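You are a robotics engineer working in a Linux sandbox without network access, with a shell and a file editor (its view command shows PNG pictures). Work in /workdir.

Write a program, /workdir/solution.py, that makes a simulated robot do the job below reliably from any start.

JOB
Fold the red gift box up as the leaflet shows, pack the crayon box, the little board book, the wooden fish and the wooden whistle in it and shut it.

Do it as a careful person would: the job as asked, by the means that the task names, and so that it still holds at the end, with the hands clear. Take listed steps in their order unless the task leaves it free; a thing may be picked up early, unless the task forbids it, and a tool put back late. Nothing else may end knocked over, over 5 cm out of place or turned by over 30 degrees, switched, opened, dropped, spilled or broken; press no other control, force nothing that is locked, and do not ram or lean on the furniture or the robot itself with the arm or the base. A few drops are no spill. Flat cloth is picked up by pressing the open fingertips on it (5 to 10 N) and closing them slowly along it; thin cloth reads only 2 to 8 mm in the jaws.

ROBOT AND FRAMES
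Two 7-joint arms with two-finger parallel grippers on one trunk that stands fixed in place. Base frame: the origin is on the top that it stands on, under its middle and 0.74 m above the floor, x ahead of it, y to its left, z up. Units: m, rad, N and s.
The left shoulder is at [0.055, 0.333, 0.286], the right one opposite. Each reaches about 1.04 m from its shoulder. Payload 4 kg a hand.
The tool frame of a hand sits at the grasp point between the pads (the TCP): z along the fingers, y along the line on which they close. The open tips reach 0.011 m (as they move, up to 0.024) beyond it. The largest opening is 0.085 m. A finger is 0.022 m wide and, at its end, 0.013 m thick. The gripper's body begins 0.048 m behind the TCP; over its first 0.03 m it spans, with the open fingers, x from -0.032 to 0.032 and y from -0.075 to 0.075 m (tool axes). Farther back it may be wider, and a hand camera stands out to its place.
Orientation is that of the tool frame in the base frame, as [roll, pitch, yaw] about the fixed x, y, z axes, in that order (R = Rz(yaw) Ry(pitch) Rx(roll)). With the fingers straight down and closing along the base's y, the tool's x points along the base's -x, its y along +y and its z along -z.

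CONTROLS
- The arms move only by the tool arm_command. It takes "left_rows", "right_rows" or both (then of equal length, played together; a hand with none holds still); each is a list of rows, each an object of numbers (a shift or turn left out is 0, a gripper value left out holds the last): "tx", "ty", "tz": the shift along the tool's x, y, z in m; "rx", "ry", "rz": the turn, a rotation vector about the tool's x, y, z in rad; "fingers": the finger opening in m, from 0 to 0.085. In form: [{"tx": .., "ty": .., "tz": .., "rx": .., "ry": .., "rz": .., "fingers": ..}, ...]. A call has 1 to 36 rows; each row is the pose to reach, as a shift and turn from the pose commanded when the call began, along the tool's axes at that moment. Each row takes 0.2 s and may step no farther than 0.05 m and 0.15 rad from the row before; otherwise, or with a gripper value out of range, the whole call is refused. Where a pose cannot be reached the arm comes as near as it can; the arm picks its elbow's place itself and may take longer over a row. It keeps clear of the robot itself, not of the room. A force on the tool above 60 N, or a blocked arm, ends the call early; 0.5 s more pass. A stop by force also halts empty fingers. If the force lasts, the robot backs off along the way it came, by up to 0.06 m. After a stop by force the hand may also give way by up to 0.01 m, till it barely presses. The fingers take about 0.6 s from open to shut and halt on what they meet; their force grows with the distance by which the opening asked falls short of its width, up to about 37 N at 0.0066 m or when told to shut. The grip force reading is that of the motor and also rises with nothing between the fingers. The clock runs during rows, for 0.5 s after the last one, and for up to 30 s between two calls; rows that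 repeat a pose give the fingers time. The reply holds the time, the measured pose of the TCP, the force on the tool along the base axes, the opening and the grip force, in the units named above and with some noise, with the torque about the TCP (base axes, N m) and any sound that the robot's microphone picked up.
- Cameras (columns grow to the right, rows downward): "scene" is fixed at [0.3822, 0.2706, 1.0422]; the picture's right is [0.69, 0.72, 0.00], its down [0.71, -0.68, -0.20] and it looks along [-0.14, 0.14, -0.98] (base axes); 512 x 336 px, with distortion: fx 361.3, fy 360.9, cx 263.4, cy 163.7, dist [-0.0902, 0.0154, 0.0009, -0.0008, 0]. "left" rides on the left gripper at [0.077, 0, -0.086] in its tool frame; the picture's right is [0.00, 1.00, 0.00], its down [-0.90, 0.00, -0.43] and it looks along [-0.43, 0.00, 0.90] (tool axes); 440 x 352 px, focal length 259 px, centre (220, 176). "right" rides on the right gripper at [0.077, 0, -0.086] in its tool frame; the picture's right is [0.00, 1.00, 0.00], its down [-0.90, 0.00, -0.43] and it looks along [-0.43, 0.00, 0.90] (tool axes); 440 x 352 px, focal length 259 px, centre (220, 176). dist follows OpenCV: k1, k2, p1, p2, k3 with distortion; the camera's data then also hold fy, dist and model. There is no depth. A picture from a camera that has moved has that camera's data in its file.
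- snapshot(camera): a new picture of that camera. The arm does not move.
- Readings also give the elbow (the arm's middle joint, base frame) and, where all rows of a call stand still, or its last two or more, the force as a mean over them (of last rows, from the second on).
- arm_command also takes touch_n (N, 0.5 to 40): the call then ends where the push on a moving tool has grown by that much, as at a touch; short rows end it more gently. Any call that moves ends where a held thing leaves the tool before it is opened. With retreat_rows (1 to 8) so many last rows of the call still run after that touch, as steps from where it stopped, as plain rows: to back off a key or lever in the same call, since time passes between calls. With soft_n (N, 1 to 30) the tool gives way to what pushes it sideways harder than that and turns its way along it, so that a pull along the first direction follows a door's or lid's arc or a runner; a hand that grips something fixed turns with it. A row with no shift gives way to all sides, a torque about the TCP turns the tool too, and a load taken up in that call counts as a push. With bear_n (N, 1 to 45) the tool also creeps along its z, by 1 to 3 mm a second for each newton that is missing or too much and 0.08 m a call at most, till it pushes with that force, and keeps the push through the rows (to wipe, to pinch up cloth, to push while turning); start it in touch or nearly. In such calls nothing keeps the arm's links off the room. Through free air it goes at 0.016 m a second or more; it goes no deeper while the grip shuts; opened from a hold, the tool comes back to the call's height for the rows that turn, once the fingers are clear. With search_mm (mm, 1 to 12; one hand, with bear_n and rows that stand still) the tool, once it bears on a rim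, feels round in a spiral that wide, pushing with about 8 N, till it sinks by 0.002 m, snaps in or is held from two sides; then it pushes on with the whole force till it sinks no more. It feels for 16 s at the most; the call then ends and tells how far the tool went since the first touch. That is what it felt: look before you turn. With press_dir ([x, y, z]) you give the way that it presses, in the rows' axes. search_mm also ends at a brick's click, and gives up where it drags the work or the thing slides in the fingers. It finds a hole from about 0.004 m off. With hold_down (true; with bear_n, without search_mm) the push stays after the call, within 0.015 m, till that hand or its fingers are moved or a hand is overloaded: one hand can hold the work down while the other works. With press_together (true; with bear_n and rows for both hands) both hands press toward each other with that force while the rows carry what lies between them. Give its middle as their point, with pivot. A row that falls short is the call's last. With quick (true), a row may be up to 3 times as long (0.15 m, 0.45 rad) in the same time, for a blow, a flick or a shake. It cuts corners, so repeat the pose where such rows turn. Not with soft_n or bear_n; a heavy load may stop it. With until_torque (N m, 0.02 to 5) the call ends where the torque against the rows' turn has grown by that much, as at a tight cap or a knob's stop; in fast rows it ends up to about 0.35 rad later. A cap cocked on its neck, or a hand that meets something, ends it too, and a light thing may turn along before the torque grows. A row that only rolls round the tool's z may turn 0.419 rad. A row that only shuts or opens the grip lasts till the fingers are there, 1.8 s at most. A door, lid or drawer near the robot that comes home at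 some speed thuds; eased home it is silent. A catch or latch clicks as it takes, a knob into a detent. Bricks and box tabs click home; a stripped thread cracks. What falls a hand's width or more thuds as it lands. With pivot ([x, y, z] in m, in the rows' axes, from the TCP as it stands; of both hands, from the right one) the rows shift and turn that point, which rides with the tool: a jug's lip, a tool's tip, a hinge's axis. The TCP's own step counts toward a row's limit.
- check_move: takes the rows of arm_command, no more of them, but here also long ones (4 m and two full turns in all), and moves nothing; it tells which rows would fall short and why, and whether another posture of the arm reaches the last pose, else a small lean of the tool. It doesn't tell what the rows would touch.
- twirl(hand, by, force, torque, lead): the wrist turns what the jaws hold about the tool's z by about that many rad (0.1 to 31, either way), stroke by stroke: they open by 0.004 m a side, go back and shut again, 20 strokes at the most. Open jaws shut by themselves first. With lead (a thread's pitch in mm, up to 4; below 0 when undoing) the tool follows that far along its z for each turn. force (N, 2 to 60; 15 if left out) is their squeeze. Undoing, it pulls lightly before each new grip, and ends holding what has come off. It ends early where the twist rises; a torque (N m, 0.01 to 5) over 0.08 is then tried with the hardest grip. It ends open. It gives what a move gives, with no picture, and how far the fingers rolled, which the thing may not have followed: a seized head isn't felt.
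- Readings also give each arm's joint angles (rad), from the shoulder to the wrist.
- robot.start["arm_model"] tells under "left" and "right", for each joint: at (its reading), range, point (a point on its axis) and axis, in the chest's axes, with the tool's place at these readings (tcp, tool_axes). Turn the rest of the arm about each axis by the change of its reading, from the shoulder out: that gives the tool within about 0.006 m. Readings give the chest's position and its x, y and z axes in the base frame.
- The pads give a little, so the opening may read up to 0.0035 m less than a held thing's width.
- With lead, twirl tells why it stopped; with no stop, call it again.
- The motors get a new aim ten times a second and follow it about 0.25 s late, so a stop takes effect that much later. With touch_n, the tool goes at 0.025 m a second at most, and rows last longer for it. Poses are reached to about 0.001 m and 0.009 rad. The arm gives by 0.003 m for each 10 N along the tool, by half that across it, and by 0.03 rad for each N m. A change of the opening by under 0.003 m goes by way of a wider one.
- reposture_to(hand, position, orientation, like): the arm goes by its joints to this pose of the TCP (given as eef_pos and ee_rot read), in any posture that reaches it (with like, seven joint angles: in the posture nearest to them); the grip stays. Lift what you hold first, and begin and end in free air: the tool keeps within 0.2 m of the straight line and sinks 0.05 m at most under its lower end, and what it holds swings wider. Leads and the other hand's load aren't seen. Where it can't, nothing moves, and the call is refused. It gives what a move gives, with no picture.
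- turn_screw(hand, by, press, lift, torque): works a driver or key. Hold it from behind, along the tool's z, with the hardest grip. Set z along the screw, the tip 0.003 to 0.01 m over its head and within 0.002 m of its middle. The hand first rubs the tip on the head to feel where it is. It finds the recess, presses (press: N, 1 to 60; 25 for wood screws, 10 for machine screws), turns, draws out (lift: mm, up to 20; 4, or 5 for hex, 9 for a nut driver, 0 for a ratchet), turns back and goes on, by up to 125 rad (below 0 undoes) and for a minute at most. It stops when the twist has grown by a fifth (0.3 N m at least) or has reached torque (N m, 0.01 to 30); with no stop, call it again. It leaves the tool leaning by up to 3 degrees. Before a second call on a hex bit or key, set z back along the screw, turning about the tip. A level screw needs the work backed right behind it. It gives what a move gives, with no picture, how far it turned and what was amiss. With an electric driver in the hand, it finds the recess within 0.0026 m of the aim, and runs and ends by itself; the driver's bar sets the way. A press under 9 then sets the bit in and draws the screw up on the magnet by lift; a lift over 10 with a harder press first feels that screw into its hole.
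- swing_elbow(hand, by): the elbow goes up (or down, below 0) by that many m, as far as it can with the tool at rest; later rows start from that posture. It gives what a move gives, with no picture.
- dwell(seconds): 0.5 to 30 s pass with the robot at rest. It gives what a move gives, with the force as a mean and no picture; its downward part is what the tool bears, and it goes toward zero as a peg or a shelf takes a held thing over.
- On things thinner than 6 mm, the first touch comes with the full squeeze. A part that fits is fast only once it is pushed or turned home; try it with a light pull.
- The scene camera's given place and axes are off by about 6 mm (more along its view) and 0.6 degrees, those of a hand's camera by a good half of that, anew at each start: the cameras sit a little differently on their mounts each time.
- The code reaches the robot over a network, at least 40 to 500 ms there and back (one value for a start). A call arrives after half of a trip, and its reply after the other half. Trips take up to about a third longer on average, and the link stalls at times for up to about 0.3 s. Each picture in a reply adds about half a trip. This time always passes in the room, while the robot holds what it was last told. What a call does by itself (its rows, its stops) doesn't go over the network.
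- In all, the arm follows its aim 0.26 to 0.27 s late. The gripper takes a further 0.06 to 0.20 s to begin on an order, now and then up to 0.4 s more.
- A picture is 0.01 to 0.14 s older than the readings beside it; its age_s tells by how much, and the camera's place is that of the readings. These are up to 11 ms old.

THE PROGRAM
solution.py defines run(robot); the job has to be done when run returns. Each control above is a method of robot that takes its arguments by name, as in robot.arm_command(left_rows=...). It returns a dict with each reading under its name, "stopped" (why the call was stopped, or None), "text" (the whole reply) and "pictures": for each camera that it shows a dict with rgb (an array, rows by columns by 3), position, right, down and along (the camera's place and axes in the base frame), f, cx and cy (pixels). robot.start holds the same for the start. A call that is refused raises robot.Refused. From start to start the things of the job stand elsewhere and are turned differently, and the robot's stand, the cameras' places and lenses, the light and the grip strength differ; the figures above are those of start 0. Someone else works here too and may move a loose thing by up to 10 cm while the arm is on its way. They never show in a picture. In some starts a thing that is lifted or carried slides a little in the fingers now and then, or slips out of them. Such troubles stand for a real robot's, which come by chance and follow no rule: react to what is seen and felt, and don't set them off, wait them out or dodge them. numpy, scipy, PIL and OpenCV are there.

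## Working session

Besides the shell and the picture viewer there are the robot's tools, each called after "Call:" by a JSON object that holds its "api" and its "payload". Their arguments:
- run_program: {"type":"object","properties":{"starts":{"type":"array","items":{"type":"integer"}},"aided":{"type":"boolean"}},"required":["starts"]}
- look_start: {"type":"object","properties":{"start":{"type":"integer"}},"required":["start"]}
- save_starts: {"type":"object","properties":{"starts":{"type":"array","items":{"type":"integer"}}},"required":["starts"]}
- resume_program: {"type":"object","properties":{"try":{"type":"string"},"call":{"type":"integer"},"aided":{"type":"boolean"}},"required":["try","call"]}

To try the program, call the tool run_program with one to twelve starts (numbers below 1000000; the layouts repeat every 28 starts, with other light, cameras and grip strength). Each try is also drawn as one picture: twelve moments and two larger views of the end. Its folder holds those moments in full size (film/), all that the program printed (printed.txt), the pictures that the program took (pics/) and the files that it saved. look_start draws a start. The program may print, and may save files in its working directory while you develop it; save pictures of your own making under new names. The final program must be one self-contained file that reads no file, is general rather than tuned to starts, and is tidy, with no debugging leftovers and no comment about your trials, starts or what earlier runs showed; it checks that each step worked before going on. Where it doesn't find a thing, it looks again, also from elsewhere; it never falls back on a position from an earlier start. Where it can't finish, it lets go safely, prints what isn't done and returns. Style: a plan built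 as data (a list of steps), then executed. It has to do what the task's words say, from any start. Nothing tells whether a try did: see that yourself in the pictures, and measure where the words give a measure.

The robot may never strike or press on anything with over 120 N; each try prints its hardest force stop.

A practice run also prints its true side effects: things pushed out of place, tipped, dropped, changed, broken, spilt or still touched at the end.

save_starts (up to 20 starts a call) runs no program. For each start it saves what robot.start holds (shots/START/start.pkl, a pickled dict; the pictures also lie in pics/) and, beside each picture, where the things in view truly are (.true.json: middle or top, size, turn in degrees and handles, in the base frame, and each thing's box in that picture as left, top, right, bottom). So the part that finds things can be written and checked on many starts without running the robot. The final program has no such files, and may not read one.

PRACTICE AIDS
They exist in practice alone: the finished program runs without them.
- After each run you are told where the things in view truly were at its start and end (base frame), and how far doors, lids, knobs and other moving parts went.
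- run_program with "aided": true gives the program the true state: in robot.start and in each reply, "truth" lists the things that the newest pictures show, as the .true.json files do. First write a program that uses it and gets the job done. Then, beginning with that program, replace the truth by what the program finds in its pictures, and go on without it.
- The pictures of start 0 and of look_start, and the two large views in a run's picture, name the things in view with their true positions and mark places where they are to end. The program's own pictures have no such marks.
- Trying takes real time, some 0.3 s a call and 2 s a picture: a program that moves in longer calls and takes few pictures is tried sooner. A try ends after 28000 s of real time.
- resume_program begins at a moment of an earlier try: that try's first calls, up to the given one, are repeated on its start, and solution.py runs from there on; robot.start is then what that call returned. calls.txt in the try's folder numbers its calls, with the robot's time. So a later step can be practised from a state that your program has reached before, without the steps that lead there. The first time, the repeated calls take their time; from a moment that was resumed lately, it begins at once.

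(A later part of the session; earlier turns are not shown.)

Call:
{"api": "run_program", "payload": {"starts": [112,113,115,119,121,122,123,126,131,137], "aided": true}}

```text
start 112: the program ran to its end; ended at 1936 s after 623 calls; force stops 0; side effects: none; picture: runs/082_start112/film.png
truly, at the start (base frame, m): red gift box middle [0.251, 0.256, 0.002], turned 70.0 degrees; crayon box middle [0.234, 0.566, 0.009], turned -124.0 degrees; red gift box inside top [0.247, 0.257, 0.003], turned 70.0 degrees; little board book middle [0.336, 0.578, 0.009], turned 30.0 degrees; wooden fish middle [0.36, 0.793, 0.009], turned 17.0 degrees; wooden whistle middle [0.138, 0.643, 0.009], turned -100.0 degrees; red gift box left front ear middle [0.292, 0.113, 0.002], turned to -0.0 degrees (shut 90.0, open 0.0); red gift box front wall middle [0.334, 0.227, 0.002], turned to 0.0 degrees (shut 90.0, open 0.0); red gift box left outer wall middle [0.208, 0.136, 0.002], turned to -0.0 degrees (shut 90.0, open 0.0); red gift box left wall top middle [0.197, 0.105, 0.002], turned to 0.0 degrees (shut 90.0, open 0.0); red gift box left inner wall middle [0.186, 0.074, 0.002], turned to 0.0 degrees (shut 90.0, open 0.0); red gift box right front ear middle [0.373, 0.341, 0.002], turned to -0.0 degrees (shut 90.0, open 0.0); red gift box right outer wall middle [0.294, 0.377, 0.002], turned to -0.0 degrees (shut 90.0, open 0.0); red gift box left back ear middle [0.128, 0.171, 0.002], turned to 0.0 degrees (shut 90.0, open 0.0); red gift box back wall middle [0.167, 0.286, 0.002], turned to -0.0 degrees (shut 90.0, open 0.0)
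truly, at the end (base frame, m): red gift box right wall top middle [0.277, 0.013, 0.061], turned to 81.6 degrees (shut 90.0, open 0.0); red gift box left wall top middle [0.224, 0.196, 0.061], turned to 82.9 degrees (shut 90.0, open 0.0); red gift box right lid wing middle [0.274, 0.023, 0.037], turned to 94.4 degrees (shut 90.0, open 0.0); red gift box right inner wall middle [0.276, 0.017, 0.033], turned to 97.6 degrees (shut 90.0, open 0.0); red gift box right outer wall middle [0.278, 0.01, 0.031], turned to 89.6 degrees (shut 90.0, open 0.0); red gift box lid middle [0.251, 0.105, 0.059], turned to 90.6 degrees (shut 90.0, open 0.0); red gift box left lid wing middle [0.227, 0.188, 0.037], turned to 91.2 degrees (shut 90.0, open 0.0); red gift box left inner wall middle [0.225, 0.193, 0.032], turned to 96.4 degrees (shut 90.0, open 0.0); red gift box left outer wall middle [0.224, 0.2, 0.031], turned to 89.6 degrees (shut 90.0, open 0.0); red gift box back wall middle [0.307, 0.121, 0.031], turned to 91.3 degrees (shut 90.0, open 0.0); red gift box front wall middle [0.193, 0.088, 0.031], turned to 89.0 degrees (shut 90.0, open 0.0); pillar middle [0.175, -0.365, 0.083], turned 90.0 degrees; small candle middle [0.235, -0.355, 0.036], turned 90.0 degrees
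truly, parts that move: red gift box left front ear turns from 90 (shut) to 0 (open) degrees: -0 at the start, -19.9 to 155.7 on the way, 89.5 at the end; red gift box front wall turns from 90 (shut) to 0 (open) degrees: 0 at the start, 0 to 143.4 on the way, 89 at the end; red gift box left outer wall turns from 90 (shut) to 0 (open) degrees: -0 at the start, -0 to 90.4 on the way, 89.6 at the end; red gift box left wall top turns from 90 (shut) to 0 (open) degrees: 0 at the start, 0 to 92.8 on the way, 82.9 at the end; red gift box left inner wall turns from 90 (shut) to 0 (open) degrees: 0 at the start, 0 to 109.3 on the way, 96.4 at the end; red gift box right front ear turns from 90 (shut) to 0 (open) degrees: -0 at the start, -19.9 to 152.4 on the way, 89.5 at the end; red gift box right outer wall turns from 90 (shut) to 0 (open) degrees: -0 at the start, -0 to 90.4 on the way, 89.6 at the end; red gift box left back ear turns from 90 (shut) to 0 (open) degrees: 0 at the start, -27.8 to 148.1 on the way, 89.5 at the end

start 113: the program ran to its end; ended at 1811 s after 626 calls; force stops 0; side effects: none; picture: runs/082_start113/film.png
truly, at the start (base frame, m): red gift box middle [0.215, -0.202, 0.002], turned 96.0 degrees; crayon box middle [0.228, 0.304, 0.009], turned -97.0 degrees; red gift box inside top [0.211, -0.202, 0.003], turned 96.0 degrees; little board book middle [0.24, 0.112, 0.009], turned 123.0 degrees; wooden fish middle [0.127, 0.246, 0.009], turned 32.0 degrees; wooden whistle middle [0.109, 0.045, 0.009], turned 77.0 degrees; red gift box front wall middle [0.303, -0.193, 0.002], turned to 0.0 degrees (shut 90.0, open 0.0); red gift box left front ear middle [0.314, -0.313, 0.002], turned to -0.0 degrees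 (shut 90.0, open 0.0); red gift box right front ear middle [0.29, -0.072, 0.002], turned to -0.0 degrees (shut 90.0, open 0.0); red gift box right inner wall middle [0.196, -0.009, 0.002], turned to 0.0 degrees (shut 90.0, open 0.0); red gift box left outer wall middle [0.228, -0.329, 0.002], turned to -0.0 degrees (shut 90.0, open 0.0); red gift box right wall top middle [0.199, -0.042, 0.002], turned to 0.0 degrees (shut 90.0, open 0.0); red gift box left wall top middle [0.231, -0.362, 0.002], turned to 0.0 degrees (shut 90.0, open 0.0); red gift box right outer wall middle [0.202, -0.074, 0.002], turned to -0.0 degrees (shut 90.0, open 0.0); red gift box left inner wall middle [0.234, -0.394, 0.002], turned to 0.0 degrees (shut 90.0, open 0.0)
truly, at the end (base frame, m): red gift box right wall top middle [0.268, -0.042, 0.061], turned to 82.5 degrees (shut 90.0, open 0.0); red gift box left wall top middle [0.226, 0.144, 0.061], turned to 82.0 degrees (shut 90.0, open 0.0); red gift box right lid wing middle [0.266, -0.033, 0.036], turned to 92.5 degrees (shut 90.0, open 0.0); red gift box right inner wall middle [0.267, -0.038, 0.032], turned to 96.7 degrees (shut 90.0, open 0.0); red gift box right outer wall middle [0.269, -0.045, 0.031], turned to 89.6 degrees (shut 90.0, open 0.0); red gift box lid middle [0.247, 0.051, 0.058], turned to 91.0 degrees (shut 90.0, open 0.0); red gift box left lid wing middle [0.228, 0.136, 0.036], turned to 89.0 degrees (shut 90.0, open 0.0); red gift box left inner wall middle [0.227, 0.14, 0.032], turned to 97.3 degrees (shut 90.0, open 0.0); red gift box left outer wall middle [0.226, 0.147, 0.031], turned to 89.6 degrees (shut 90.0, open 0.0); red gift box back wall middle [0.304, 0.064, 0.031], turned to 91.3 degrees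 (shut 90.0, open 0.0); red gift box front wall middle [0.189, 0.038, 0.031], turned to 89.1 degrees (shut 90.0, open 0.0)
truly, parts that move: red gift box front wall turns from 90 (shut) to 0 (open) degrees: 0 at the start, 0 to 143.7 on the way, 89.1 at the end; red gift box left front ear turns from 90 (shut) to 0 (open) degrees: -0 at the start, -20.8 to 148.7 on the way, 89.5 at the end; red gift box right front ear turns from 90 (shut) to 0 (open) degrees: -0 at the start, -20.8 to 152.1 on the way, 89.5 at the end; red gift box right inner wall turns from 90 (shut) to 0 (open) degrees: 0 at the start, 0 to 108.6 on the way, 96.7 at the end; red gift box left outer wall turns from 90 (shut) to 0 (open) degrees: -0 at the start, -0.5 to 90.3 on the way, 89.6 at the end; red gift box right wall top turns from 90 (shut) to 0 (open) degrees: 0 at the start, 0 to 92.3 on the way, 82.5 at the end; red gift box left wall top turns from 90 (shut) to 0 (open) degrees: 0 at the start, -0.7 to 92.2 on the way, 82 at the end; red gift box right outer wall turns from 90 (shut) to 0 (open) degrees: -0 at the start, -0 to 90.4 on the way, 89.6 at the end
Could not pack the board book: the board book is not between the fingers

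start 115: the program ran to its end; ended at 1952 s after 708 calls; force stops 0; side effects: none; picture: runs/082_start115/film.png
truly, at the start (base frame, m): red gift box middle [0.259, 0.295, 0.002], turned 60.0 degrees; crayon box middle [0.247, 0.666, 0.009], turned -87.0 degrees; red gift box inside top [0.255, 0.297, 0.003], turned 60.0 degrees; little board book middle [0.055, 0.612, 0.009], turned -155.0 degrees; wooden fish middle [0.189, 0.773, 0.009], turned 151.0 degrees; wooden whistle middle [0.058, 0.704, 0.009], turned -148.0 degrees; red gift box left front ear middle [0.274, 0.147, 0.002], turned to -0.0 degrees (shut 90.0, open 0.0); red gift box front wall middle [0.335, 0.251, 0.002], turned to 0.0 degrees (shut 90.0, open 0.0); red gift box left wall top middle [0.178, 0.156, 0.002], turned to 0.0 degrees (shut 90.0, open 0.0); red gift box left outer wall middle [0.195, 0.184, 0.002], turned to -0.0 degrees (shut 90.0, open 0.0); red gift box left inner wall middle [0.162, 0.128, 0.002], turned to 0.0 degrees (shut 90.0, open 0.0); red gift box right front ear middle [0.395, 0.357, 0.002], turned to -0.0 degrees (shut 90.0, open 0.0); red gift box left back ear middle [0.123, 0.234, 0.002], turned to 0.0 degrees (shut 90.0, open 0.0); red gift box back wall middle [0.182, 0.339, 0.002], turned to -0.0 degrees (shut 90.0, open 0.0); red gift box right outer wall middle [0.322, 0.406, 0.002], turned to -0.0 degrees (shut 90.0, open 0.0)
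truly, at the end (base frame, m): red gift box right wall top middle [0.278, -0.03, 0.061], turned to 81.2 degrees (shut 90.0, open 0.0); red gift box left wall top middle [0.246, 0.157, 0.061], turned to 80.9 degrees (shut 90.0, open 0.0); red gift box right lid wing middle [0.276, -0.021, 0.037], turned to 94.8 degrees (shut 90.0, open 0.0); red gift box right inner wall middle [0.277, -0.027, 0.033], turned to 98.1 degrees (shut 90.0, open 0.0); red gift box right outer wall middle [0.279, -0.034, 0.031], turned to 89.6 degrees (shut 90.0, open 0.0); red gift box lid middle [0.262, 0.063, 0.059], turned to 90.4 degrees (shut 90.0, open 0.0); red gift box left lid wing middle [0.248, 0.147, 0.037], turned to 96.3 degrees (shut 90.0, open 0.0); red gift box left inner wall middle [0.247, 0.154, 0.033], turned to 98.3 degrees (shut 90.0, open 0.0); red gift box left outer wall middle [0.246, 0.161, 0.031], turned to 89.6 degrees (shut 90.0, open 0.0); red gift box back wall middle [0.32, 0.073, 0.031], turned to 91.3 degrees (shut 90.0, open 0.0); red gift box front wall middle [0.203, 0.053, 0.031], turned to 89.0 degrees (shut 90.0, open 0.0); pillar middle [0.175, -0.365, 0.083], turned 90.0 degrees; small candle middle [0.235, -0.355, 0.036], turned 90.0 degrees; small candle middle [0.235, -0.405, 0.036], turned 90.0 degrees
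truly, parts that move: red gift box left front ear turns from 90 (shut) to 0 (open) degrees: -0 at the start, -14.3 to 149.5 on the way, 89.5 at the end; red gift box front wall turns from 90 (shut) to 0 (open) degrees: 0 at the start, 0 to 141.6 on the way, 89 at the end; red gift box left wall top turns from 90 (shut) to 0 (open) degrees: 0 at the start, 0 to 92.2 on the way, 80.9 at the end; red gift box left outer wall turns from 90 (shut) to 0 (open) degrees: -0 at the start, -0 to 90.4 on the way, 89.6 at the end; red gift box left inner wall turns from 90 (shut) to 0 (open) degrees: 0 at the start, 0 to 108.9 on the way, 98.3 at the end; red gift box right front ear turns from 90 (shut) to 0 (open) degrees: -0 at the start, -14.3 to 147.5 on the way, 89.5 at the end; red gift box left back ear turns from 90 (shut) to 0 (open) degrees: 0 at the start, -27.8 to 151.7 on the way, 89.5 at the end; red gift box back wall turns from 90 (shut) to 0 (open) degrees: -0 at the start, -0 to 148 on the way, 91.3 at the end
Could not pack the board book: the box is not where it was

start 119: the program ran to its end; ended at 2047 s after 647 calls; force stops 0; side effects: none; picture: runs/082_start119/film.png
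truly, at the start (base frame, m): red gift box middle [0.233, -0.23, 0.002], turned 101.0 degrees; crayon box middle [0.254, 0.158, 0.009], turned -62.0 degrees; red gift box inside top [0.229, -0.231, 0.003], turned 101.0 degrees; little board book middle [0.148, 0.159, 0.009], turned 161.0 degrees; wooden fish middle [0.158, 0.286, 0.009], turned -23.0 degrees; wooden whistle middle [0.001, 0.11, 0.009], turned 177.0 degrees; red gift box front wall middle [0.319, -0.214, 0.002], turned to 0.0 degrees (shut 90.0, open 0.0); red gift box left front ear middle [0.341, -0.333, 0.002], turned to -0.0 degrees (shut 90.0, open 0.0); red gift box right front ear middle [0.296, -0.095, 0.002], turned to -0.0 degrees (shut 90.0, open 0.0); red gift box left outer wall middle [0.257, -0.356, 0.002], turned to -0.0 degrees (shut 90.0, open 0.0); red gift box right outer wall middle [0.209, -0.105, 0.002], turned to -0.0 degrees (shut 90.0, open 0.0); red gift box left wall top middle [0.263, -0.388, 0.002], turned to 0.0 degrees (shut 90.0, open 0.0); red gift box right wall top middle [0.202, -0.072, 0.002], turned to 0.0 degrees (shut 90.0, open 0.0); red gift box right inner wall middle [0.196, -0.041, 0.002], turned to 0.0 degrees (shut 90.0, open 0.0); red gift box left inner wall middle [0.269, -0.42, 0.002], turned to 0.0 degrees (shut 90.0, open 0.0); red gift box back wall middle [0.146, -0.247, 0.002], turned to -0.0 degrees (shut 90.0, open 0.0)
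truly, at the end (base frame, m): red gift box middle [0.261, 0.095, 0.002], turned -72.0 degrees; red gift box right wall top middle [0.291, 0.004, 0.061], turned to 81.3 degrees (shut 90.0, open 0.0); red gift box left wall top middle [0.231, 0.185, 0.061], turned to 80.7 degrees (shut 90.0, open 0.0); red gift box right lid wing middle [0.288, 0.014, 0.036], turned to 94.0 degrees (shut 90.0, open 0.0); red gift box right inner wall middle [0.289, 0.008, 0.033], turned to 97.9 degrees (shut 90.0, open 0.0); red gift box right outer wall middle [0.292, 0.001, 0.031], turned to 89.6 degrees (shut 90.0, open 0.0); red gift box lid middle [0.261, 0.095, 0.058], turned to 91.0 degrees (shut 90.0, open 0.0); red gift box left lid wing middle [0.234, 0.176, 0.036], turned to 93.4 degrees (shut 90.0, open 0.0); red gift box left inner wall middle [0.233, 0.182, 0.033], turned to 98.5 degrees (shut 90.0, open 0.0); red gift box left outer wall middle [0.23, 0.188, 0.031], turned to 89.6 degrees (shut 90.0, open 0.0); red gift box front wall middle [0.205, 0.076, 0.031], turned to 89.1 degrees (shut 90.0, open 0.0); red gift box back wall middle [0.316, 0.113, 0.031], turned to 91.3 degrees (shut 90.0, open 0.0)
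truly, parts that move: red gift box front wall turns from 90 (shut) to 0 (open) degrees: 0 at the start, 0 to 145.8 on the way, 89.1 at the end; red gift box left front ear turns from 90 (shut) to 0 (open) degrees: -0 at the start, -26.6 to 153.1 on the way, 89.5 at the end; red gift box right front ear turns from 90 (shut) to 0 (open) degrees: -0 at the start, -26.6 to 153.8 on the way, 89.5 at the end; red gift box left outer wall turns from 90 (shut) to 0 (open) degrees: -0 at the start, -0 to 90.4 on the way, 89.6 at the end; red gift box right outer wall turns from 90 (shut) to 0 (open) degrees: -0 at the start, -1.6 to 90.2 on the way, 89.6 at the end; red gift box left wall top turns from 90 (shut) to 0 (open) degrees: 0 at the start, 0 to 93.9 on the way, 80.7 at the end; red gift box right wall top turns from 90 (shut) to 0 (open) degrees: 0 at the start, -0.5 to 92.3 on the way, 81.3 at the end; red gift box right inner wall turns from 90 (shut) to 0 (open) degrees: 0 at the start, 0 to 105.3 on the way, 97.9 at the end
Could not raise the front wall: the card did not stay folded
Could not pack the wooden whistle: there was nothing under the fingertips

start 121: the program ran to its end; ended at 1730 s after 605 calls; force stops 0; side effects: none; picture: runs/082_start121/film.png
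truly, at the start (base frame, m): red gift box middle [0.314, 0.353, 0.002], turned 67.0 degrees; crayon box middle [0.062, 0.622, 0.009], turned -19.0 degrees; red gift box inside top [0.31, 0.355, 0.003], turned 67.0 degrees; little board book middle [0.035, 0.748, 0.009], turned -110.0 degrees; wooden fish middle [0.147, 0.723, 0.009], turned -108.0 degrees; wooden whistle middle [0.288, 0.622, 0.009], turned 50.0 degrees; red gift box left front ear middle [0.347, 0.208, 0.002], turned to -0.0 degrees (shut 90.0, open 0.0); red gift box left inner wall middle [0.238, 0.176, 0.002], turned to 0.0 degrees (shut 90.0, open 0.0); red gift box right wall top middle [0.377, 0.501, 0.002], turned to 0.0 degrees (shut 90.0, open 0.0); red gift box right inner wall middle [0.39, 0.531, 0.002], turned to 0.0 degrees (shut 90.0, open 0.0); red gift box left wall top middle [0.251, 0.206, 0.002], turned to 0.0 degrees (shut 90.0, open 0.0); red gift box right outer wall middle [0.364, 0.471, 0.002], turned to -0.0 degrees (shut 90.0, open 0.0); red gift box right back ear middle [0.281, 0.499, 0.002], turned to 0.0 degrees (shut 90.0, open 0.0); red gift box left outer wall middle [0.264, 0.236, 0.002], turned to -0.0 degrees (shut 90.0, open 0.0); red gift box right front ear middle [0.442, 0.43, 0.002], turned to -0.0 degrees (shut 90.0, open 0.0); red gift box right lid wing middle [0.194, 0.523, 0.002], turned to 0.0 degrees (shut 90.0, open 0.0)
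truly, at the end (base frame, m): red gift box right wall top middle [0.283, -0.014, 0.061], turned to 82.4 degrees (shut 90.0, open 0.0); red gift box left wall top middle [0.237, 0.171, 0.061], turned to 83.4 degrees (shut 90.0, open 0.0); red gift box right lid wing middle [0.281, -0.005, 0.036], turned to 92.1 degrees (shut 90.0, open 0.0); red gift box right inner wall middle [0.282, -0.01, 0.032], turned to 96.8 degrees (shut 90.0, open 0.0); red gift box right outer wall middle [0.284, -0.017, 0.031], turned to 89.6 degrees (shut 90.0, open 0.0); red gift box lid middle [0.26, 0.079, 0.058], turned to 91.0 degrees (shut 90.0, open 0.0); red gift box left lid wing middle [0.24, 0.161, 0.037], turned to 96.2 degrees (shut 90.0, open 0.0); red gift box left inner wall middle [0.238, 0.168, 0.032], turned to 95.9 degrees (shut 90.0, open 0.0); red gift box left outer wall middle [0.237, 0.175, 0.031], turned to 89.6 degrees (shut 90.0, open 0.0); red gift box back wall middle [0.317, 0.093, 0.031], turned to 91.3 degrees (shut 90.0, open 0.0); red gift box front wall middle [0.202, 0.065, 0.031], turned to 89.1 degrees (shut 90.0, open 0.0); pillar middle [0.225, -0.315, 0.083], turned 90.0 degrees; small candle middle [0.285, -0.305, 0.036], turned 90.0 degrees; spindle middle [0.226, -0.382, 0.094], turned 90.0 degrees; small candle middle [0.285, -0.355, 0.036], turned 90.0 degrees; candle block middle [0.255, -0.38, 0.01], turned 90.0 degrees
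truly, parts that move: red gift box left front ear turns from 90 (shut) to 0 (open) degrees: -0 at the start, -22.9 to 151.4 on the way, 89.5 at the end; red gift box left inner wall turns from 90 (shut) to 0 (open) degrees: 0 at the start, 0 to 108 on the way, 95.9 at the end; red gift box right wall top turns from 90 (shut) to 0 (open) degrees: 0 at the start, -0.4 to 92.4 on the way, 82.4 at the end; red gift box right inner wall turns from 90 (shut) to 0 (open) degrees: 0 at the start, 0 to 108.2 on the way, 96.8 at the end; red gift box left wall top turns from 90 (shut) to 0 (open) degrees: 0 at the start, 0 to 94.3 on the way, 83.4 at the end; red gift box right outer wall turns from 90 (shut) to 0 (open) degrees: -0 at the start, -1.1 to 90.4 on the way, 89.6 at the end; red gift box right back ear turns from 90 (shut) to 0 (open) degrees: 0 at the start, -28.2 to 149.6 on the way, 89.5 at the end; red gift box left outer wall turns from 90 (shut) to 0 (open) degrees: -0 at the start, -0 to 90.4 on the way, 89.6 at the end

start 122: the program ran to its end; ended at 2003 s after 705 calls; force stops 0; side effects: none; picture: runs/082_start122/film.png
truly, at the start (base frame, m): red gift box middle [0.215, 0.261, 0.002], turned 79.0 degrees; crayon box middle [0.273, 0.655, 0.009], turned 29.0 degrees; red gift box inside top [0.211, 0.262, 0.003], turned 79.0 degrees; little board book middle [0.011, 0.487, 0.009], turned 100.0 degrees; wooden fish middle [0.174, 0.683, 0.009], turned 18.0 degrees; wooden whistle middle [0.114, 0.566, 0.009], turned 74.0 degrees; red gift box left front ear middle [0.278, 0.125, 0.002], turned to -0.0 degrees (shut 90.0, open 0.0); red gift box left wall top middle [0.185, 0.103, 0.002], turned to 0.0 degrees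 (shut 90.0, open 0.0); red gift box left inner wall middle [0.178, 0.071, 0.002], turned to 0.0 degrees (shut 90.0, open 0.0); red gift box left outer wall middle [0.191, 0.135, 0.002], turned to -0.0 degrees (shut 90.0, open 0.0); red gift box front wall middle [0.301, 0.244, 0.002], turned to 0.0 degrees (shut 90.0, open 0.0); red gift box left back ear middle [0.106, 0.158, 0.002], turned to 0.0 degrees (shut 90.0, open 0.0); red gift box right front ear middle [0.323, 0.363, 0.002], turned to -0.0 degrees (shut 90.0, open 0.0); red gift box back wall middle [0.128, 0.277, 0.002], turned to -0.0 degrees (shut 90.0, open 0.0); red gift box right lid wing middle [0.062, 0.401, 0.002], turned to 0.0 degrees (shut 90.0, open 0.0); red gift box right outer wall middle [0.239, 0.386, 0.002], turned to -0.0 degrees (shut 90.0, open 0.0)
truly, at the end (base frame, m): red gift box right wall top middle [0.289, 0.016, 0.061], turned to 80.9 degrees (shut 90.0, open 0.0); red gift box left wall top middle [0.229, 0.197, 0.061], turned to 81.8 degrees (shut 90.0, open 0.0); red gift box right lid wing middle [0.286, 0.025, 0.037], turned to 94.7 degrees (shut 90.0, open 0.0); red gift box right inner wall middle [0.288, 0.02, 0.033], turned to 98.3 degrees (shut 90.0, open 0.0); red gift box right outer wall middle [0.29, 0.013, 0.031], turned to 89.6 degrees (shut 90.0, open 0.0); red gift box lid middle [0.26, 0.106, 0.059], turned to 90.6 degrees (shut 90.0, open 0.0); red gift box left lid wing middle [0.232, 0.188, 0.037], turned to 92.8 degrees (shut 90.0, open 0.0); red gift box left inner wall middle [0.23, 0.193, 0.032], turned to 97.5 degrees (shut 90.0, open 0.0); red gift box left outer wall middle [0.228, 0.2, 0.031], turned to 89.6 degrees (shut 90.0, open 0.0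); red gift box back wall middle [0.315, 0.125, 0.031], turned to 91.3 degrees (shut 90.0, open 0.0); red gift box front wall middle [0.203, 0.087, 0.031], turned to 89.0 degrees (shut 90.0, open 0.0)
truly, parts that move: red gift box left front ear turns from 90 (shut) to 0 (open) degrees: -0 at the start, -24.6 to 150.1 on the way, 89.5 at the end; red gift box left wall top turns from 90 (shut) to 0 (open) degrees: 0 at the start, -0.5 to 93.2 on the way, 81.8 at the end; red gift box left inner wall turns from 90 (shut) to 0 (open) degrees: 0 at the start, 0 to 109.2 on the way, 97.5 at the end; red gift box left outer wall turns from 90 (shut) to 0 (open) degrees: -0 at the start, -1.5 to 90.4 on the way, 89.6 at the end; red gift box front wall turns from 90 (shut) to 0 (open) degrees: 0 at the start, 0 to 145.1 on the way, 89 at the end; red gift box left back ear turns from 90 (shut) to 0 (open) degrees: 0 at the start, -28 to 149.7 on the way, 89.5 at the end; red gift box right front ear turns from 90 (shut) to 0 (open) degrees: -0 at the start, -24.6 to 158.9 on the way, 89.5 at the end; red gift box back wall turns from 90 (shut) to 0 (open) degrees: -0 at the start, -0 to 148.1 on the way, 91.3 at the end
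Could not pack the board book: there was nothing under the fingertips

start 123: the program ran to its end; ended at 1962 s after 607 calls; force stops 0; side effects: none; picture: runs/082_start123/film.png
truly, at the start (base frame, m): red gift box middle [0.241, 0.261, 0.002], turned 72.0 degrees; crayon box middle [0.058, 0.679, 0.009], turned 125.0 degrees; red gift box inside top [0.238, 0.262, 0.003], turned 72.0 degrees; little board book middle [0.114, 0.787, 0.009], turned 88.0 degrees; wooden fish middle [0.289, 0.58, 0.009], turned 96.0 degrees; wooden whistle middle [0.391, 0.621, 0.009], turned 82.0 degrees; red gift box left front ear middle [0.287, 0.119, 0.002], turned to -0.0 degrees (shut 90.0, open 0.0); red gift box left inner wall middle [0.181, 0.078, 0.002], turned to 0.0 degrees (shut 90.0, open 0.0); red gift box left wall top middle [0.192, 0.108, 0.002], turned to 0.0 degrees (shut 90.0, open 0.0); red gift box left outer wall middle [0.202, 0.14, 0.002], turned to -0.0 degrees (shut 90.0, open 0.0); red gift box front wall middle [0.325, 0.234, 0.002], turned to 0.0 degrees (shut 90.0, open 0.0); red gift box right inner wall middle [0.301, 0.445, 0.002], turned to 0.0 degrees (shut 90.0, open 0.0); red gift box right wall top middle [0.291, 0.414, 0.002], turned to 0.0 degrees (shut 90.0, open 0.0); red gift box right front ear middle [0.362, 0.349, 0.002], turned to -0.0 degrees (shut 90.0, open 0.0); red gift box right outer wall middle [0.281, 0.383, 0.002], turned to -0.0 degrees (shut 90.0, open 0.0); red gift box left back ear middle [0.121, 0.173, 0.002], turned to 0.0 degrees (shut 90.0, open 0.0)
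truly, at the end (base frame, m): red gift box left wall top middle [0.251, 0.141, 0.061], turned to 81.5 degrees (shut 90.0, open 0.0); red gift box lid middle [0.264, 0.047, 0.059], turned to 90.5 degrees (shut 90.0, open 0.0); red gift box left lid wing middle [0.252, 0.133, 0.037], turned to 89.0 degrees (shut 90.0, open 0.0); red gift box left inner wall middle [0.252, 0.137, 0.033], turned to 97.7 degrees (shut 90.0, open 0.0); red gift box left outer wall middle [0.251, 0.144, 0.031], turned to 89.6 degrees (shut 90.0, open 0.0); pillar middle [0.175, -0.365, 0.083], turned 90.0 degrees; spindle middle [0.176, -0.432, 0.094], turned 90.0 degrees; red gift box back wall middle [0.321, 0.054, 0.031], turned to 91.3 degrees (shut 90.0, open 0.0); red gift box front wall middle [0.205, 0.039, 0.031], turned to 89.1 degrees (shut 90.0, open 0.0); red gift box right wall top middle [0.276, -0.048, 0.061], turned to 81.6 degrees (shut 90.0, open 0.0); small candle middle [0.235, -0.355, 0.036], turned 90.0 degrees; small candle middle [0.235, -0.405, 0.036], turned 90.0 degrees; red gift box right lid wing middle [0.275, -0.04, 0.037], turned to 89.0 degrees (shut 90.0, open 0.0); red gift box right inner wall middle [0.275, -0.044, 0.033], turned to 97.6 degrees (shut 90.0, open 0.0); small candle middle [0.235, -0.455, 0.036], turned 90.0 degrees; pillar middle [0.175, -0.495, 0.083], turned 90.0 degrees
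truly, parts that move: red gift box left front ear turns from 90 (shut) to 0 (open) degrees: -0 at the start, -19.1 to 150 on the way, 89.5 at the end; red gift box left inner wall turns from 90 (shut) to 0 (open) degrees: 0 at the start, 0 to 99.4 on the way, 97.7 at the end; red gift box left wall top turns from 90 (shut) to 0 (open) degrees: 0 at the start, 0 to 93.9 on the way, 81.5 at the end; red gift box left outer wall turns from 90 (shut) to 0 (open) degrees: -0 at the start, -0 to 90.4 on the way, 89.6 at the end; red gift box front wall turns from 90 (shut) to 0 (open) degrees: 0 at the start, 0 to 143.1 on the way, 89.1 at the end; red gift box right inner wall turns from 90 (shut) to 0 (open) degrees: 0 at the start, 0 to 108.9 on the way, 97.6 at the end; red gift box right wall top turns from 90 (shut) to 0 (open) degrees: 0 at the start, -0.4 to 97.6 on the way, 81.6 at the end; red gift box right front ear turns from 90 (shut) to 0 (open) degrees: -0 at the start, -19.1 to 150.9 on the way, 89.5 at the end

start 126: the program ran to its end; ended at 1747 s after 647 calls; force stops 0; side effects: none; picture: runs/082_start126/film.png
truly, at the start (base frame, m): red gift box middle [0.156, -0.137, 0.002], turned -117.0 degrees; crayon box middle [0.015, 0.178, 0.009], turned -2.0 degrees; red gift box inside top [0.159, -0.139, 0.003], turned -117.0 degrees; little board book middle [0.301, 0.404, 0.009], turned -129.0 degrees; wooden fish middle [0.144, 0.236, 0.009], turned 68.0 degrees; wooden whistle middle [0.163, 0.343, 0.009], turned -71.0 degrees; red gift box left inner wall middle [0.245, 0.034, 0.002], turned to 0.0 degrees (shut 90.0, open 0.0); red gift box left wall top middle [0.23, 0.005, 0.002], turned to 0.0 degrees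 (shut 90.0, open 0.0); red gift box left back ear middle [0.289, -0.07, 0.002], turned to 0.0 degrees (shut 90.0, open 0.0); red gift box left outer wall middle [0.215, -0.024, 0.002], turned to -0.0 degrees (shut 90.0, open 0.0); red gift box left lid wing middle [0.363, -0.123, 0.002], turned to 0.0 degrees (shut 90.0, open 0.0); red gift box left front ear middle [0.134, 0.01, 0.002], turned to -0.0 degrees (shut 90.0, open 0.0); red gift box back wall middle [0.234, -0.178, 0.002], turned to -0.0 degrees (shut 90.0, open 0.0)
truly, at the end (base frame, m): red gift box right wall top middle [0.291, 0.02, 0.061], turned to 80.9 degrees (shut 90.0, open 0.0); red gift box left wall top middle [0.233, 0.202, 0.061], turned to 81.1 degrees (shut 90.0, open 0.0); red gift box right lid wing middle [0.288, 0.03, 0.036], turned to 93.7 degrees (shut 90.0, open 0.0); red gift box right inner wall middle [0.29, 0.024, 0.033], turned to 98.3 degrees (shut 90.0, open 0.0); red gift box right outer wall middle [0.292, 0.017, 0.031], turned to 89.6 degrees (shut 90.0, open 0.0); red gift box lid middle [0.262, 0.111, 0.058], turned to 91.0 degrees (shut 90.0, open 0.0); red gift box left lid wing middle [0.236, 0.192, 0.037], turned to 94.1 degrees (shut 90.0, open 0.0); red gift box left inner wall middle [0.234, 0.198, 0.033], turned to 98.1 degrees (shut 90.0, open 0.0); red gift box left outer wall middle [0.232, 0.205, 0.031], turned to 89.6 degrees (shut 90.0, open 0.0); red gift box back wall middle [0.318, 0.129, 0.031], turned to 91.3 degrees (shut 90.0, open 0.0); red gift box front wall middle [0.205, 0.093, 0.031], turned to 89.1 degrees (shut 90.0, open 0.0)
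truly, parts that move: red gift box left inner wall turns from 90 (shut) to 0 (open) degrees: 0 at the start, 0 to 106.5 on the way, 98.1 at the end; red gift box left wall top turns from 90 (shut) to 0 (open) degrees: 0 at the start, -0.4 to 92.7 on the way, 81.1 at the end; red gift box left back ear turns from 90 (shut) to 0 (open) degrees: 0 at the start, -27.8 to 148.5 on the way, 89.5 at the end; red gift box left outer wall turns from 90 (shut) to 0 (open) degrees: -0 at the start, -0.7 to 90.4 on the way, 89.6 at the end; red gift box left lid wing turns from 90 (shut) to 0 (open) degrees: 0 at the start, 0 to 159.2 on the way, 94.1 at the end; red gift box left front ear turns from 90 (shut) to 0 (open) degrees: -0 at the start, -14.4 to 151 on the way, 89.5 at the end; red gift box back wall turns from 90 (shut) to 0 (open) degrees: -0 at the start, -0 to 147.9 on the way, 91.3 at the end; red gift box tuck flap turns from 90 (shut) to 0 (open) degrees: -0 at the start, -0 to 123.2 on the way, 88.6 at the end
Could not roll the left wall over its ears and lock it: the card did not lock

start 131: the program ran to its end; ended at 1965 s after 629 calls; force stops 0; side effects: none; picture: runs/082_start131/film.png
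truly, at the start (base frame, m): red gift box middle [0.19, -0.132, 0.002], turned 74.0 degrees; crayon box middle [0.132, 0.149, 0.009], turned 124.0 degrees; red gift box inside top [0.186, -0.131, 0.003], turned 74.0 degrees; little board book middle [0.034, 0.24, 0.009], turned 3.0 degrees; wooden fish middle [0.158, 0.348, 0.009], turned 132.0 degrees; wooden whistle middle [0.252, 0.289, 0.009], turned -88.0 degrees; red gift box right front ear middle [0.307, -0.04, 0.002], turned to -0.0 degrees (shut 90.0, open 0.0); red gift box right inner wall middle [0.243, 0.053, 0.002], turned to 0.0 degrees (shut 90.0, open 0.0); red gift box right wall top middle [0.234, 0.022, 0.002], turned to 0.0 degrees (shut 90.0, open 0.0); red gift box right outer wall middle [0.225, -0.009, 0.002], turned to -0.0 degrees (shut 90.0, open 0.0); red gift box front wall middle [0.275, -0.157, 0.002], turned to 0.0 degrees (shut 90.0, open 0.0); red gift box right back ear middle [0.139, 0.008, 0.002], turned to 0.0 degrees (shut 90.0, open 0.0); red gift box back wall middle [0.104, -0.108, 0.002], turned to -0.0 degrees (shut 90.0, open 0.0)
truly, at the end (base frame, m): red gift box left wall top middle [0.271, 0.003, 0.061], turned to 80.9 degrees (shut 90.0, open 0.0); red gift box right wall top middle [0.21, -0.178, 0.061], turned to 81.4 degrees (shut 90.0, open 0.0); red gift box left lid wing middle [0.268, -0.006, 0.037], turned to 93.8 degrees (shut 90.0, open 0.0); red gift box left inner wall middle [0.27, -0.001, 0.033], turned to 98.3 degrees (shut 90.0, open 0.0); red gift box left outer wall middle [0.272, 0.006, 0.031], turned to 89.6 degrees (shut 90.0, open 0.0); red gift box lid middle [0.241, -0.088, 0.059], turned to 90.4 degrees (shut 90.0, open 0.0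); red gift box right lid wing middle [0.213, -0.168, 0.037], turned to 94.8 degrees (shut 90.0, open 0.0); red gift box right inner wall middle [0.212, -0.174, 0.033], turned to 97.8 degrees (shut 90.0, open 0.0); red gift box right outer wall middle [0.209, -0.181, 0.031], turned to 89.6 degrees (shut 90.0, open 0.0); red gift box back wall middle [0.296, -0.106, 0.031], turned to 91.3 degrees (shut 90.0, open 0.0); red gift box front wall middle [0.184, -0.069, 0.031], turned to 89.0 degrees (shut 90.0, open 0.0)
truly, parts that move: red gift box right front ear turns from 90 (shut) to 0 (open) degrees: -0 at the start, -21.9 to 154 on the way, 89.5 at the end; red gift box right inner wall turns from 90 (shut) to 0 (open) degrees: 0 at the start, 0 to 109.3 on the way, 97.8 at the end; red gift box right wall top turns from 90 (shut) to 0 (open) degrees: 0 at the start, -0.5 to 97.5 on the way, 81.4 at the end; red gift box right outer wall turns from 90 (shut) to 0 (open) degrees: -0 at the start, -1.3 to 90.4 on the way, 89.6 at the end; red gift box front wall turns from 90 (shut) to 0 (open) degrees: 0 at the start, 0 to 144.1 on the way, 89 at the end; red gift box right back ear turns from 90 (shut) to 0 (open) degrees: 0 at the start, -27.8 to 147.3 on the way, 89.5 at the end; red gift box back wall turns from 90 (shut) to 0 (open) degrees: -0 at the start, -0 to 147.9 on the way, 91.3 at the end; red gift box left front ear turns from 90 (shut) to 0 (open) degrees: -0 at the start, -21.9 to 151.2 on the way, 89.5 at the end

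start 137: the program ran to its end; ended at 1886 s after 690 calls; force stops 0; side effects: none; picture: runs/082_start137/film.png
truly, at the start (base frame, m): red gift box middle [0.257, -0.177, 0.002], turned 74.0 degrees; crayon box middle [0.049, 0.139, 0.009], turned 146.0 degrees; red gift box inside top [0.253, -0.176, 0.003], turned 74.0 degrees; little board book middle [0.229, 0.32, 0.009], turned -158.0 degrees; wooden fish middle [0.233, 0.184, 0.009], turned 62.0 degrees; wooden whistle middle [0.319, 0.193, 0.009], turned 38.0 degrees; red gift box right front ear middle [0.374, -0.085, 0.002], turned to -0.0 degrees (shut 90.0, open 0.0); red gift box front wall middle [0.342, -0.201, 0.002], turned to 0.0 degrees (shut 90.0, open 0.0); red gift box right outer wall middle [0.293, -0.054, 0.002], turned to -0.0 degrees (shut 90.0, open 0.0); red gift box right wall top middle [0.302, -0.022, 0.002], turned to 0.0 degrees (shut 90.0, open 0.0); red gift box right inner wall middle [0.311, 0.009, 0.002], turned to 0.0 degrees (shut 90.0, open 0.0); red gift box right back ear middle [0.207, -0.036, 0.002], turned to 0.0 degrees (shut 90.0, open 0.0); red gift box left front ear middle [0.307, -0.317, 0.002], turned to -0.0 degrees (shut 90.0, open 0.0); red gift box back wall middle [0.172, -0.152, 0.002], turned to -0.0 degrees (shut 90.0, open 0.0); red gift box left outer wall middle [0.222, -0.3, 0.002], turned to -0.0 degrees (shut 90.0, open 0.0)
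truly, at the end (base frame, m): red gift box right wall top middle [0.269, -0.028, 0.061], turned to 80.7 degrees (shut 90.0, open 0.0); red gift box left wall top middle [0.219, 0.156, 0.061], turned to 81.3 degrees (shut 90.0, open 0.0); red gift box right lid wing middle [0.267, -0.02, 0.036], turned to 91.8 degrees (shut 90.0, open 0.0); red gift box right inner wall middle [0.268, -0.025, 0.033], turned to 98.5 degrees (shut 90.0, open 0.0); red gift box right outer wall middle [0.27, -0.032, 0.031], turned to 89.6 degrees (shut 90.0, open 0.0); red gift box lid middle [0.244, 0.064, 0.058], turned to 91.0 degrees (shut 90.0, open 0.0); red gift box left lid wing middle [0.222, 0.146, 0.037], turned to 94.0 degrees (shut 90.0, open 0.0); red gift box left inner wall middle [0.22, 0.152, 0.033], turned to 97.9 degrees (shut 90.0, open 0.0); red gift box left outer wall middle [0.218, 0.159, 0.031], turned to 89.6 degrees (shut 90.0, open 0.0); red gift box back wall middle [0.3, 0.079, 0.031], turned to 91.3 degrees (shut 90.0, open 0.0); red gift box front wall middle [0.187, 0.048, 0.031], turned to 89.1 degrees (shut 90.0, open 0.0)
truly, parts that move: red gift box right front ear turns from 90 (shut) to 0 (open) degrees: -0 at the start, -17.7 to 152.4 on the way, 89.5 at the end; red gift box front wall turns from 90 (shut) to 0 (open) degrees: 0 at the start, 0 to 142.6 on the way, 89.1 at the end; red gift box right outer wall turns from 90 (shut) to 0 (open) degrees: -0 at the start, -1 to 90.4 on the way, 89.6 at the end; red gift box right wall top turns from 90 (shut) to 0 (open) degrees: 0 at the start, -0.5 to 86.6 on the way, 80.7 at the end; red gift box right inner wall turns from 90 (shut) to 0 (open) degrees: 0 at the start, 0 to 109.8 on the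 way, 98.5 at the end; red gift box right back ear turns from 90 (shut) to 0 (open) degrees: 0 at the start, -24 to 145.8 on the way, 89.5 at the end; red gift box left front ear turns from 90 (shut) to 0 (open) degrees: -0 at the start, -6.4 to 152.5 on the way, 89.5 at the end; red gift box back wall turns from 90 (shut) to 0 (open) degrees: -0 at the start, -0 to 146.2 on the way, 91.3 at the end
Could not pack the wooden fish: there was nothing under the fingertips
```

```bash
cd /workdir; sort -k2 -n v/mem.txt | tail -2; cat t12.py | head -20; python t12.py $(ls runs | grep ^082) 2>&1 | cut -c1-260 | tail -50
```

```text
bash: line 176: setsid: command not found
from offline import *
import gzip,pickle,json,sys,os
for run in sys.argv[1:]:
  out=[]
  for k in (7,8,9,10,13):
    if not os.path.exists(f'runs/{run}/state_{k}.pkl'): continue
    d,room,aim,n,T=pickle.load(gzip.open(f'runs/{run}/state_{k}.pkl','rb'))
    b=T['red gift box']; y=b['yaw']
    if abs(wrap(y-d['place'].numbers[2]))>90: y+=180
    P=Place(*b['centre'][:2],y)
    out.append(f'{k}: '+' '.join('%s%d,%d'%(m.split()[-1][:2],*np.round(1000*P.local(vec(*T[m]['centre'])))[:2]) for m in list(NAMES.values())[:k-6]))
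  print(run[-5:],' | '.join(out))
rt112 7: bo-50,8 | 8: bo-50,8 bo6,20 | 9: bo-50,9 bo6,21 fi55,22 | 10: bo-50,9 bo6,21 fi55,22 wh26,-29 | 13: bo-52,7 bo6,20 fi56,21 wh26,-28
rt113 7: bo-50,7 | 8: bo-50,7 bo7,22 | 9: bo-50,8 bo6,20 fi55,23 | 10: bo-50,8 bo6,20 fi55,23 wh26,-27 | 13: bo-51,8 bo6,21 fi55,24 wh28,-24
rt115 7: bo-48,9 | 8: bo-48,9 bo4,17 | 9: bo-49,8 bo5,17 fi55,22 | 10: bo-48,9 bo5,18 fi56,23 wh28,-31 | 13: bo-49,9 bo5,16 fi57,21 wh28,-32
rt119 7: bo-50,6 | 8: bo-50,5 bo6,23 | 9: bo-50,5 bo4,24 fi54,24 | 10: bo-49,5 bo5,23 fi55,23 wh29,-26 | 13: bo-50,7 bo5,23 fi55,23 wh28,-26
rt121 7: bo-50,6 | 8: bo-50,6 bo6,17 | 9: bo-51,5 bo5,17 fi55,19 | 10: bo-50,5 bo5,17 fi55,21 wh28,-31 | 13: bo-50,5 bo5,17 fi55,21 wh27,-32
rt122 7: bo-51,7 | 8: bo-51,7 bo5,21 | 9: bo-52,8 bo4,20 fi55,21 | 10: bo-51,9 bo5,21 fi55,21 wh23,-28 | 13: bo-50,9 bo4,21 fi58,18 wh24,-28
rt123 7: bo-51,6 | 8: bo-51,6 bo7,19 | 9: bo-51,6 bo7,19 fi55,20 | 10: bo-51,6 bo6,19 fi55,20 wh25,-30 | 13: bo-50,6 bo7,20 fi55,22 wh26,-29
rt126 7: bo-50,5 | 8: bo-50,5 bo6,18 | 9: bo-51,5 bo6,18 fi53,22 | 10: bo-51,5 bo6,18 fi53,21 wh24,-29 | 13: bo-51,5 bo7,19 fi55,23 wh24,-29
rt131 7: bo-49,6 | 8: bo-50,5 bo6,23 | 9: bo-50,5 bo6,23 fi56,25 | 10: bo-51,4 bo6,22 fi56,23 wh25,-31 | 13: bo-50,4 bo6,22 fi56,24 wh26,-30
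rt137 7: bo-49,5 | 8: bo-49,5 bo4,22 | 9: bo-49,6 bo5,22 fi56,23 | 10: bo-49,5 bo6,24 fi55,24 wh27,-29 | 13: bo-49,6 bo6,24 fi55,23 wh27,-31
```

```bash
cd /workdir && for r in 115 119 122 126 137; do echo == $r; grep -v "fit q" runs/082_start$r/log.txt | grep -B4 -A4 "PRINT" | cut -c1-170; done; for r in runs/082_*; do grep -A30 "STEP 14" $r/log.txt | grep " look " | tail -1 | cut -c1-120; done
```

```text
== 115
[425]   holds True 0.0543 
[428]   FAILED check_box q=0.78 d=[1.3 7.9] -0.2 err(u,v,yaw) -0.4 -0.8 0.3
[428]   holds True 0.0542 
[431]   holds True 0.0542 
[434] PRINT Could not pack the board book: the box is not where it was
[438]   spot_toy board book [ 0.0514  0.6196 27.    ] err -1.1 -1.2 yaw 1 scores [0.65 0.69] 
[438]   bring_box [  0.3018   0.0413 138.2903] left cost 0.12 lying 0.00 
[441]   spot_toy board book [ 0.0514  0.6166 27.    ] err 0.3 1.4 yaw 1 scores [0.74 0.77] 
[444]   holds True 0.0539 
== 119
[54]   check_box q=1.00 d=[-1.  0.] -0.2 err(u,v,yaw) -0.6 -0.0 0.3 
[66]   wait 25 fw=144 lfe=-20 
[69]    STOP stopped in row 3 (left hand): the held thing left the tool; the commanded pose is now the measured one
[76]   look [  0.295  -0.147 104.126] err(u,v,yaw) -0.7 0.3 0.1 | f=-67 rfe=8 lfe=3 | T fw=86 lfe=-9 rfe=-9 
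[76] PRINT Could not raise the front wall: the card did not stay folded
[80]   look [  0.295  -0.147 104.168] err(u,v,yaw) -0.6 0.6 0.2 | f=-66 rfe=8 lfe=2 | T  
[80]   destination 1.37  
[80]   bring_box [  0.2946  -0.1468 104.1677] right cost 1.16 lying 0.21 
[84]   check_box q=0.79 d=[-0.9  0.2] 0.0 err(u,v,yaw) -0.6 0.6 0.2 
--
[431]   spot_toy wooden whistle [  0.0026   0.1087 177.    ] err 1.7 -1.2 yaw 0 scores [0.71 0.83] 
[431]   drawing 0.55 right lean 40 by [0.141  0.0513 0.    ] 
[446]   spot_toy wooden whistle [  0.058    0.1301 177.    ] err 0.0 -0.9 yaw -2 scores [0.67 0.74] 
[446]   drawing 0.18 right lean 25 by [0.09 0.   0.  ] 
[451] PRINT Could not pack the wooden whistle: there was nothing under the fingertips
[457]   spot_toy wooden whistle [0.1386 0.1774 0.    ] err 0.4 0.6 yaw 1 scores [0.72 0.84] 
[457]   destination 0.24  
[457]   bring_box [  0.237   -0.0534 166.4313] right cost 0.24 lying 0.00 
[461]   spot_toy wooden whistle [0.1386 0.1784 0.    ] err 0.4 -0.4 yaw 1 scores [0.74 0.87] 
== 122
[387] END 7 True cpu 17 pics 60 t 1103
[387] STEP 8 pack the board book
[390]   spot_toy board book [ 0.0092  0.4862 12.    ] err 1.9 0.4 yaw -88 scores [0.75 0.8 ] 
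[390]   drawing 0.37 left lean 40 by [-0.026   0.1477  0.    ] 
[395] PRINT Could not pack the board book: there was nothing under the fingertips
[399]   spot_toy board book [ 0.0373  0.5754 12.    ] err 1.8 0.2 yaw -88 scores [0.76 0.82] 
[399]   destination 0.33  (5s)
[399]   bring_box [  0.2415  -0.1169 149.0493] left cost 0.33 lying 0.00 (5s)
[401]   spot_toy board book [0.0383 0.5734 9.    ] err 1.1 2.5 yaw 89 scores [0.7  0.77] 
== 126
[269]   nip left 0.0027 
[281]   wait 3 liw=106 lwt=75 lbe=90 low=90 
[283]    SOUND heard: click, click
[299]   look [   0.262   -0.101 -179.986] err(u,v,yaw) -1.0 -0.3 -1.0 | lt=39 li=44 | T liw=98 lwt=81 
[299] PRINT Could not roll the left wall over its ears and lock it: the card did not lock
[305]   look [   0.262   -0.101 -179.967] err(u,v,yaw) -1.0 0.0 -1.0 |  | T  
[305] END 6 True cpu 24 pics 48 t 853
[305] STEP 7 pack the crayon box
[307]   spot_toy crayon box [  0.0139   0.1805 177.    ] err -1.2 2.4 yaw -1 scores [0.84 0.67] 
== 137
[404] END 8 True cpu 9 pics 62 t 1093
[404] STEP 9 pack the wooden fish
[406]   spot_toy wooden fish [ 0.2381  0.1905 60.    ] err -8.2 1.2 yaw -2 scores [0.89 0.88] 
[406]   drawing 0.06 right lean 10 by [-0.023  -0.0193  0.    ] (5s)
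[410] PRINT Could not pack the wooden fish: there was nothing under the fingertips
[416]   spot_toy wooden fish [ 0.2838  0.2548 60.    ] err -8.3 0.8 yaw -2 scores [0.81 0.76] 
[416]   drawing 0.18 right lean 10 by [-0.0689 -0.0579  0.    ] 
[430]   spot_toy wooden fish [ 0.2164  0.2001 60.    ] err -7.5 0.8 yaw -2 scores [0.87 0.88] 
[430]   destination 0.01 left 3 -> [  0.2472  -0.066  155.8315] 
[623]   look [  0.249   0.103 -74.15 ] err(u,v,yaw) 1.0 -2.0 -0.1 | l=82 | T  
[626]   look [  0.247   0.05  -77.341] err(u,v,yaw) 0.6 0.2 -0.3 | l=84 | T  
[708]   look [  0.263   0.063 -80.394] err(u,v,yaw) -0.1 1.2 -0.4 |  | T  
[647]   look [  0.261   0.094 -71.971] err(u,v,yaw) 0.5 -0.5 0.0 | l=82 | T  
[605]   look [  0.26    0.079 -76.074] err(u,v,yaw) -0.2 0.1 -0.1 | l=84 | T  
[705]   look [  0.259   0.105 -71.868] err(u,v,yaw) 0.8 -0.3 0.1 | l=82 | T  
[607]   look [  0.264   0.047 -82.494] err(u,v,yaw) 0.1 0.3 0.5 |  | T  
[647]   look [  0.262   0.111 -72.501] err(u,v,yaw) 0.3 0.2 -0.5 | l=82 | T  
[629]   look [   0.24    -0.088 -108.667] err(u,v,yaw) 0.5 -0.6 0.3 | l=82 | T  
[690]   look [  0.245   0.063 -74.876] err(u,v,yaw) 0.9 0.9 0.1 | l=83 | T  
```

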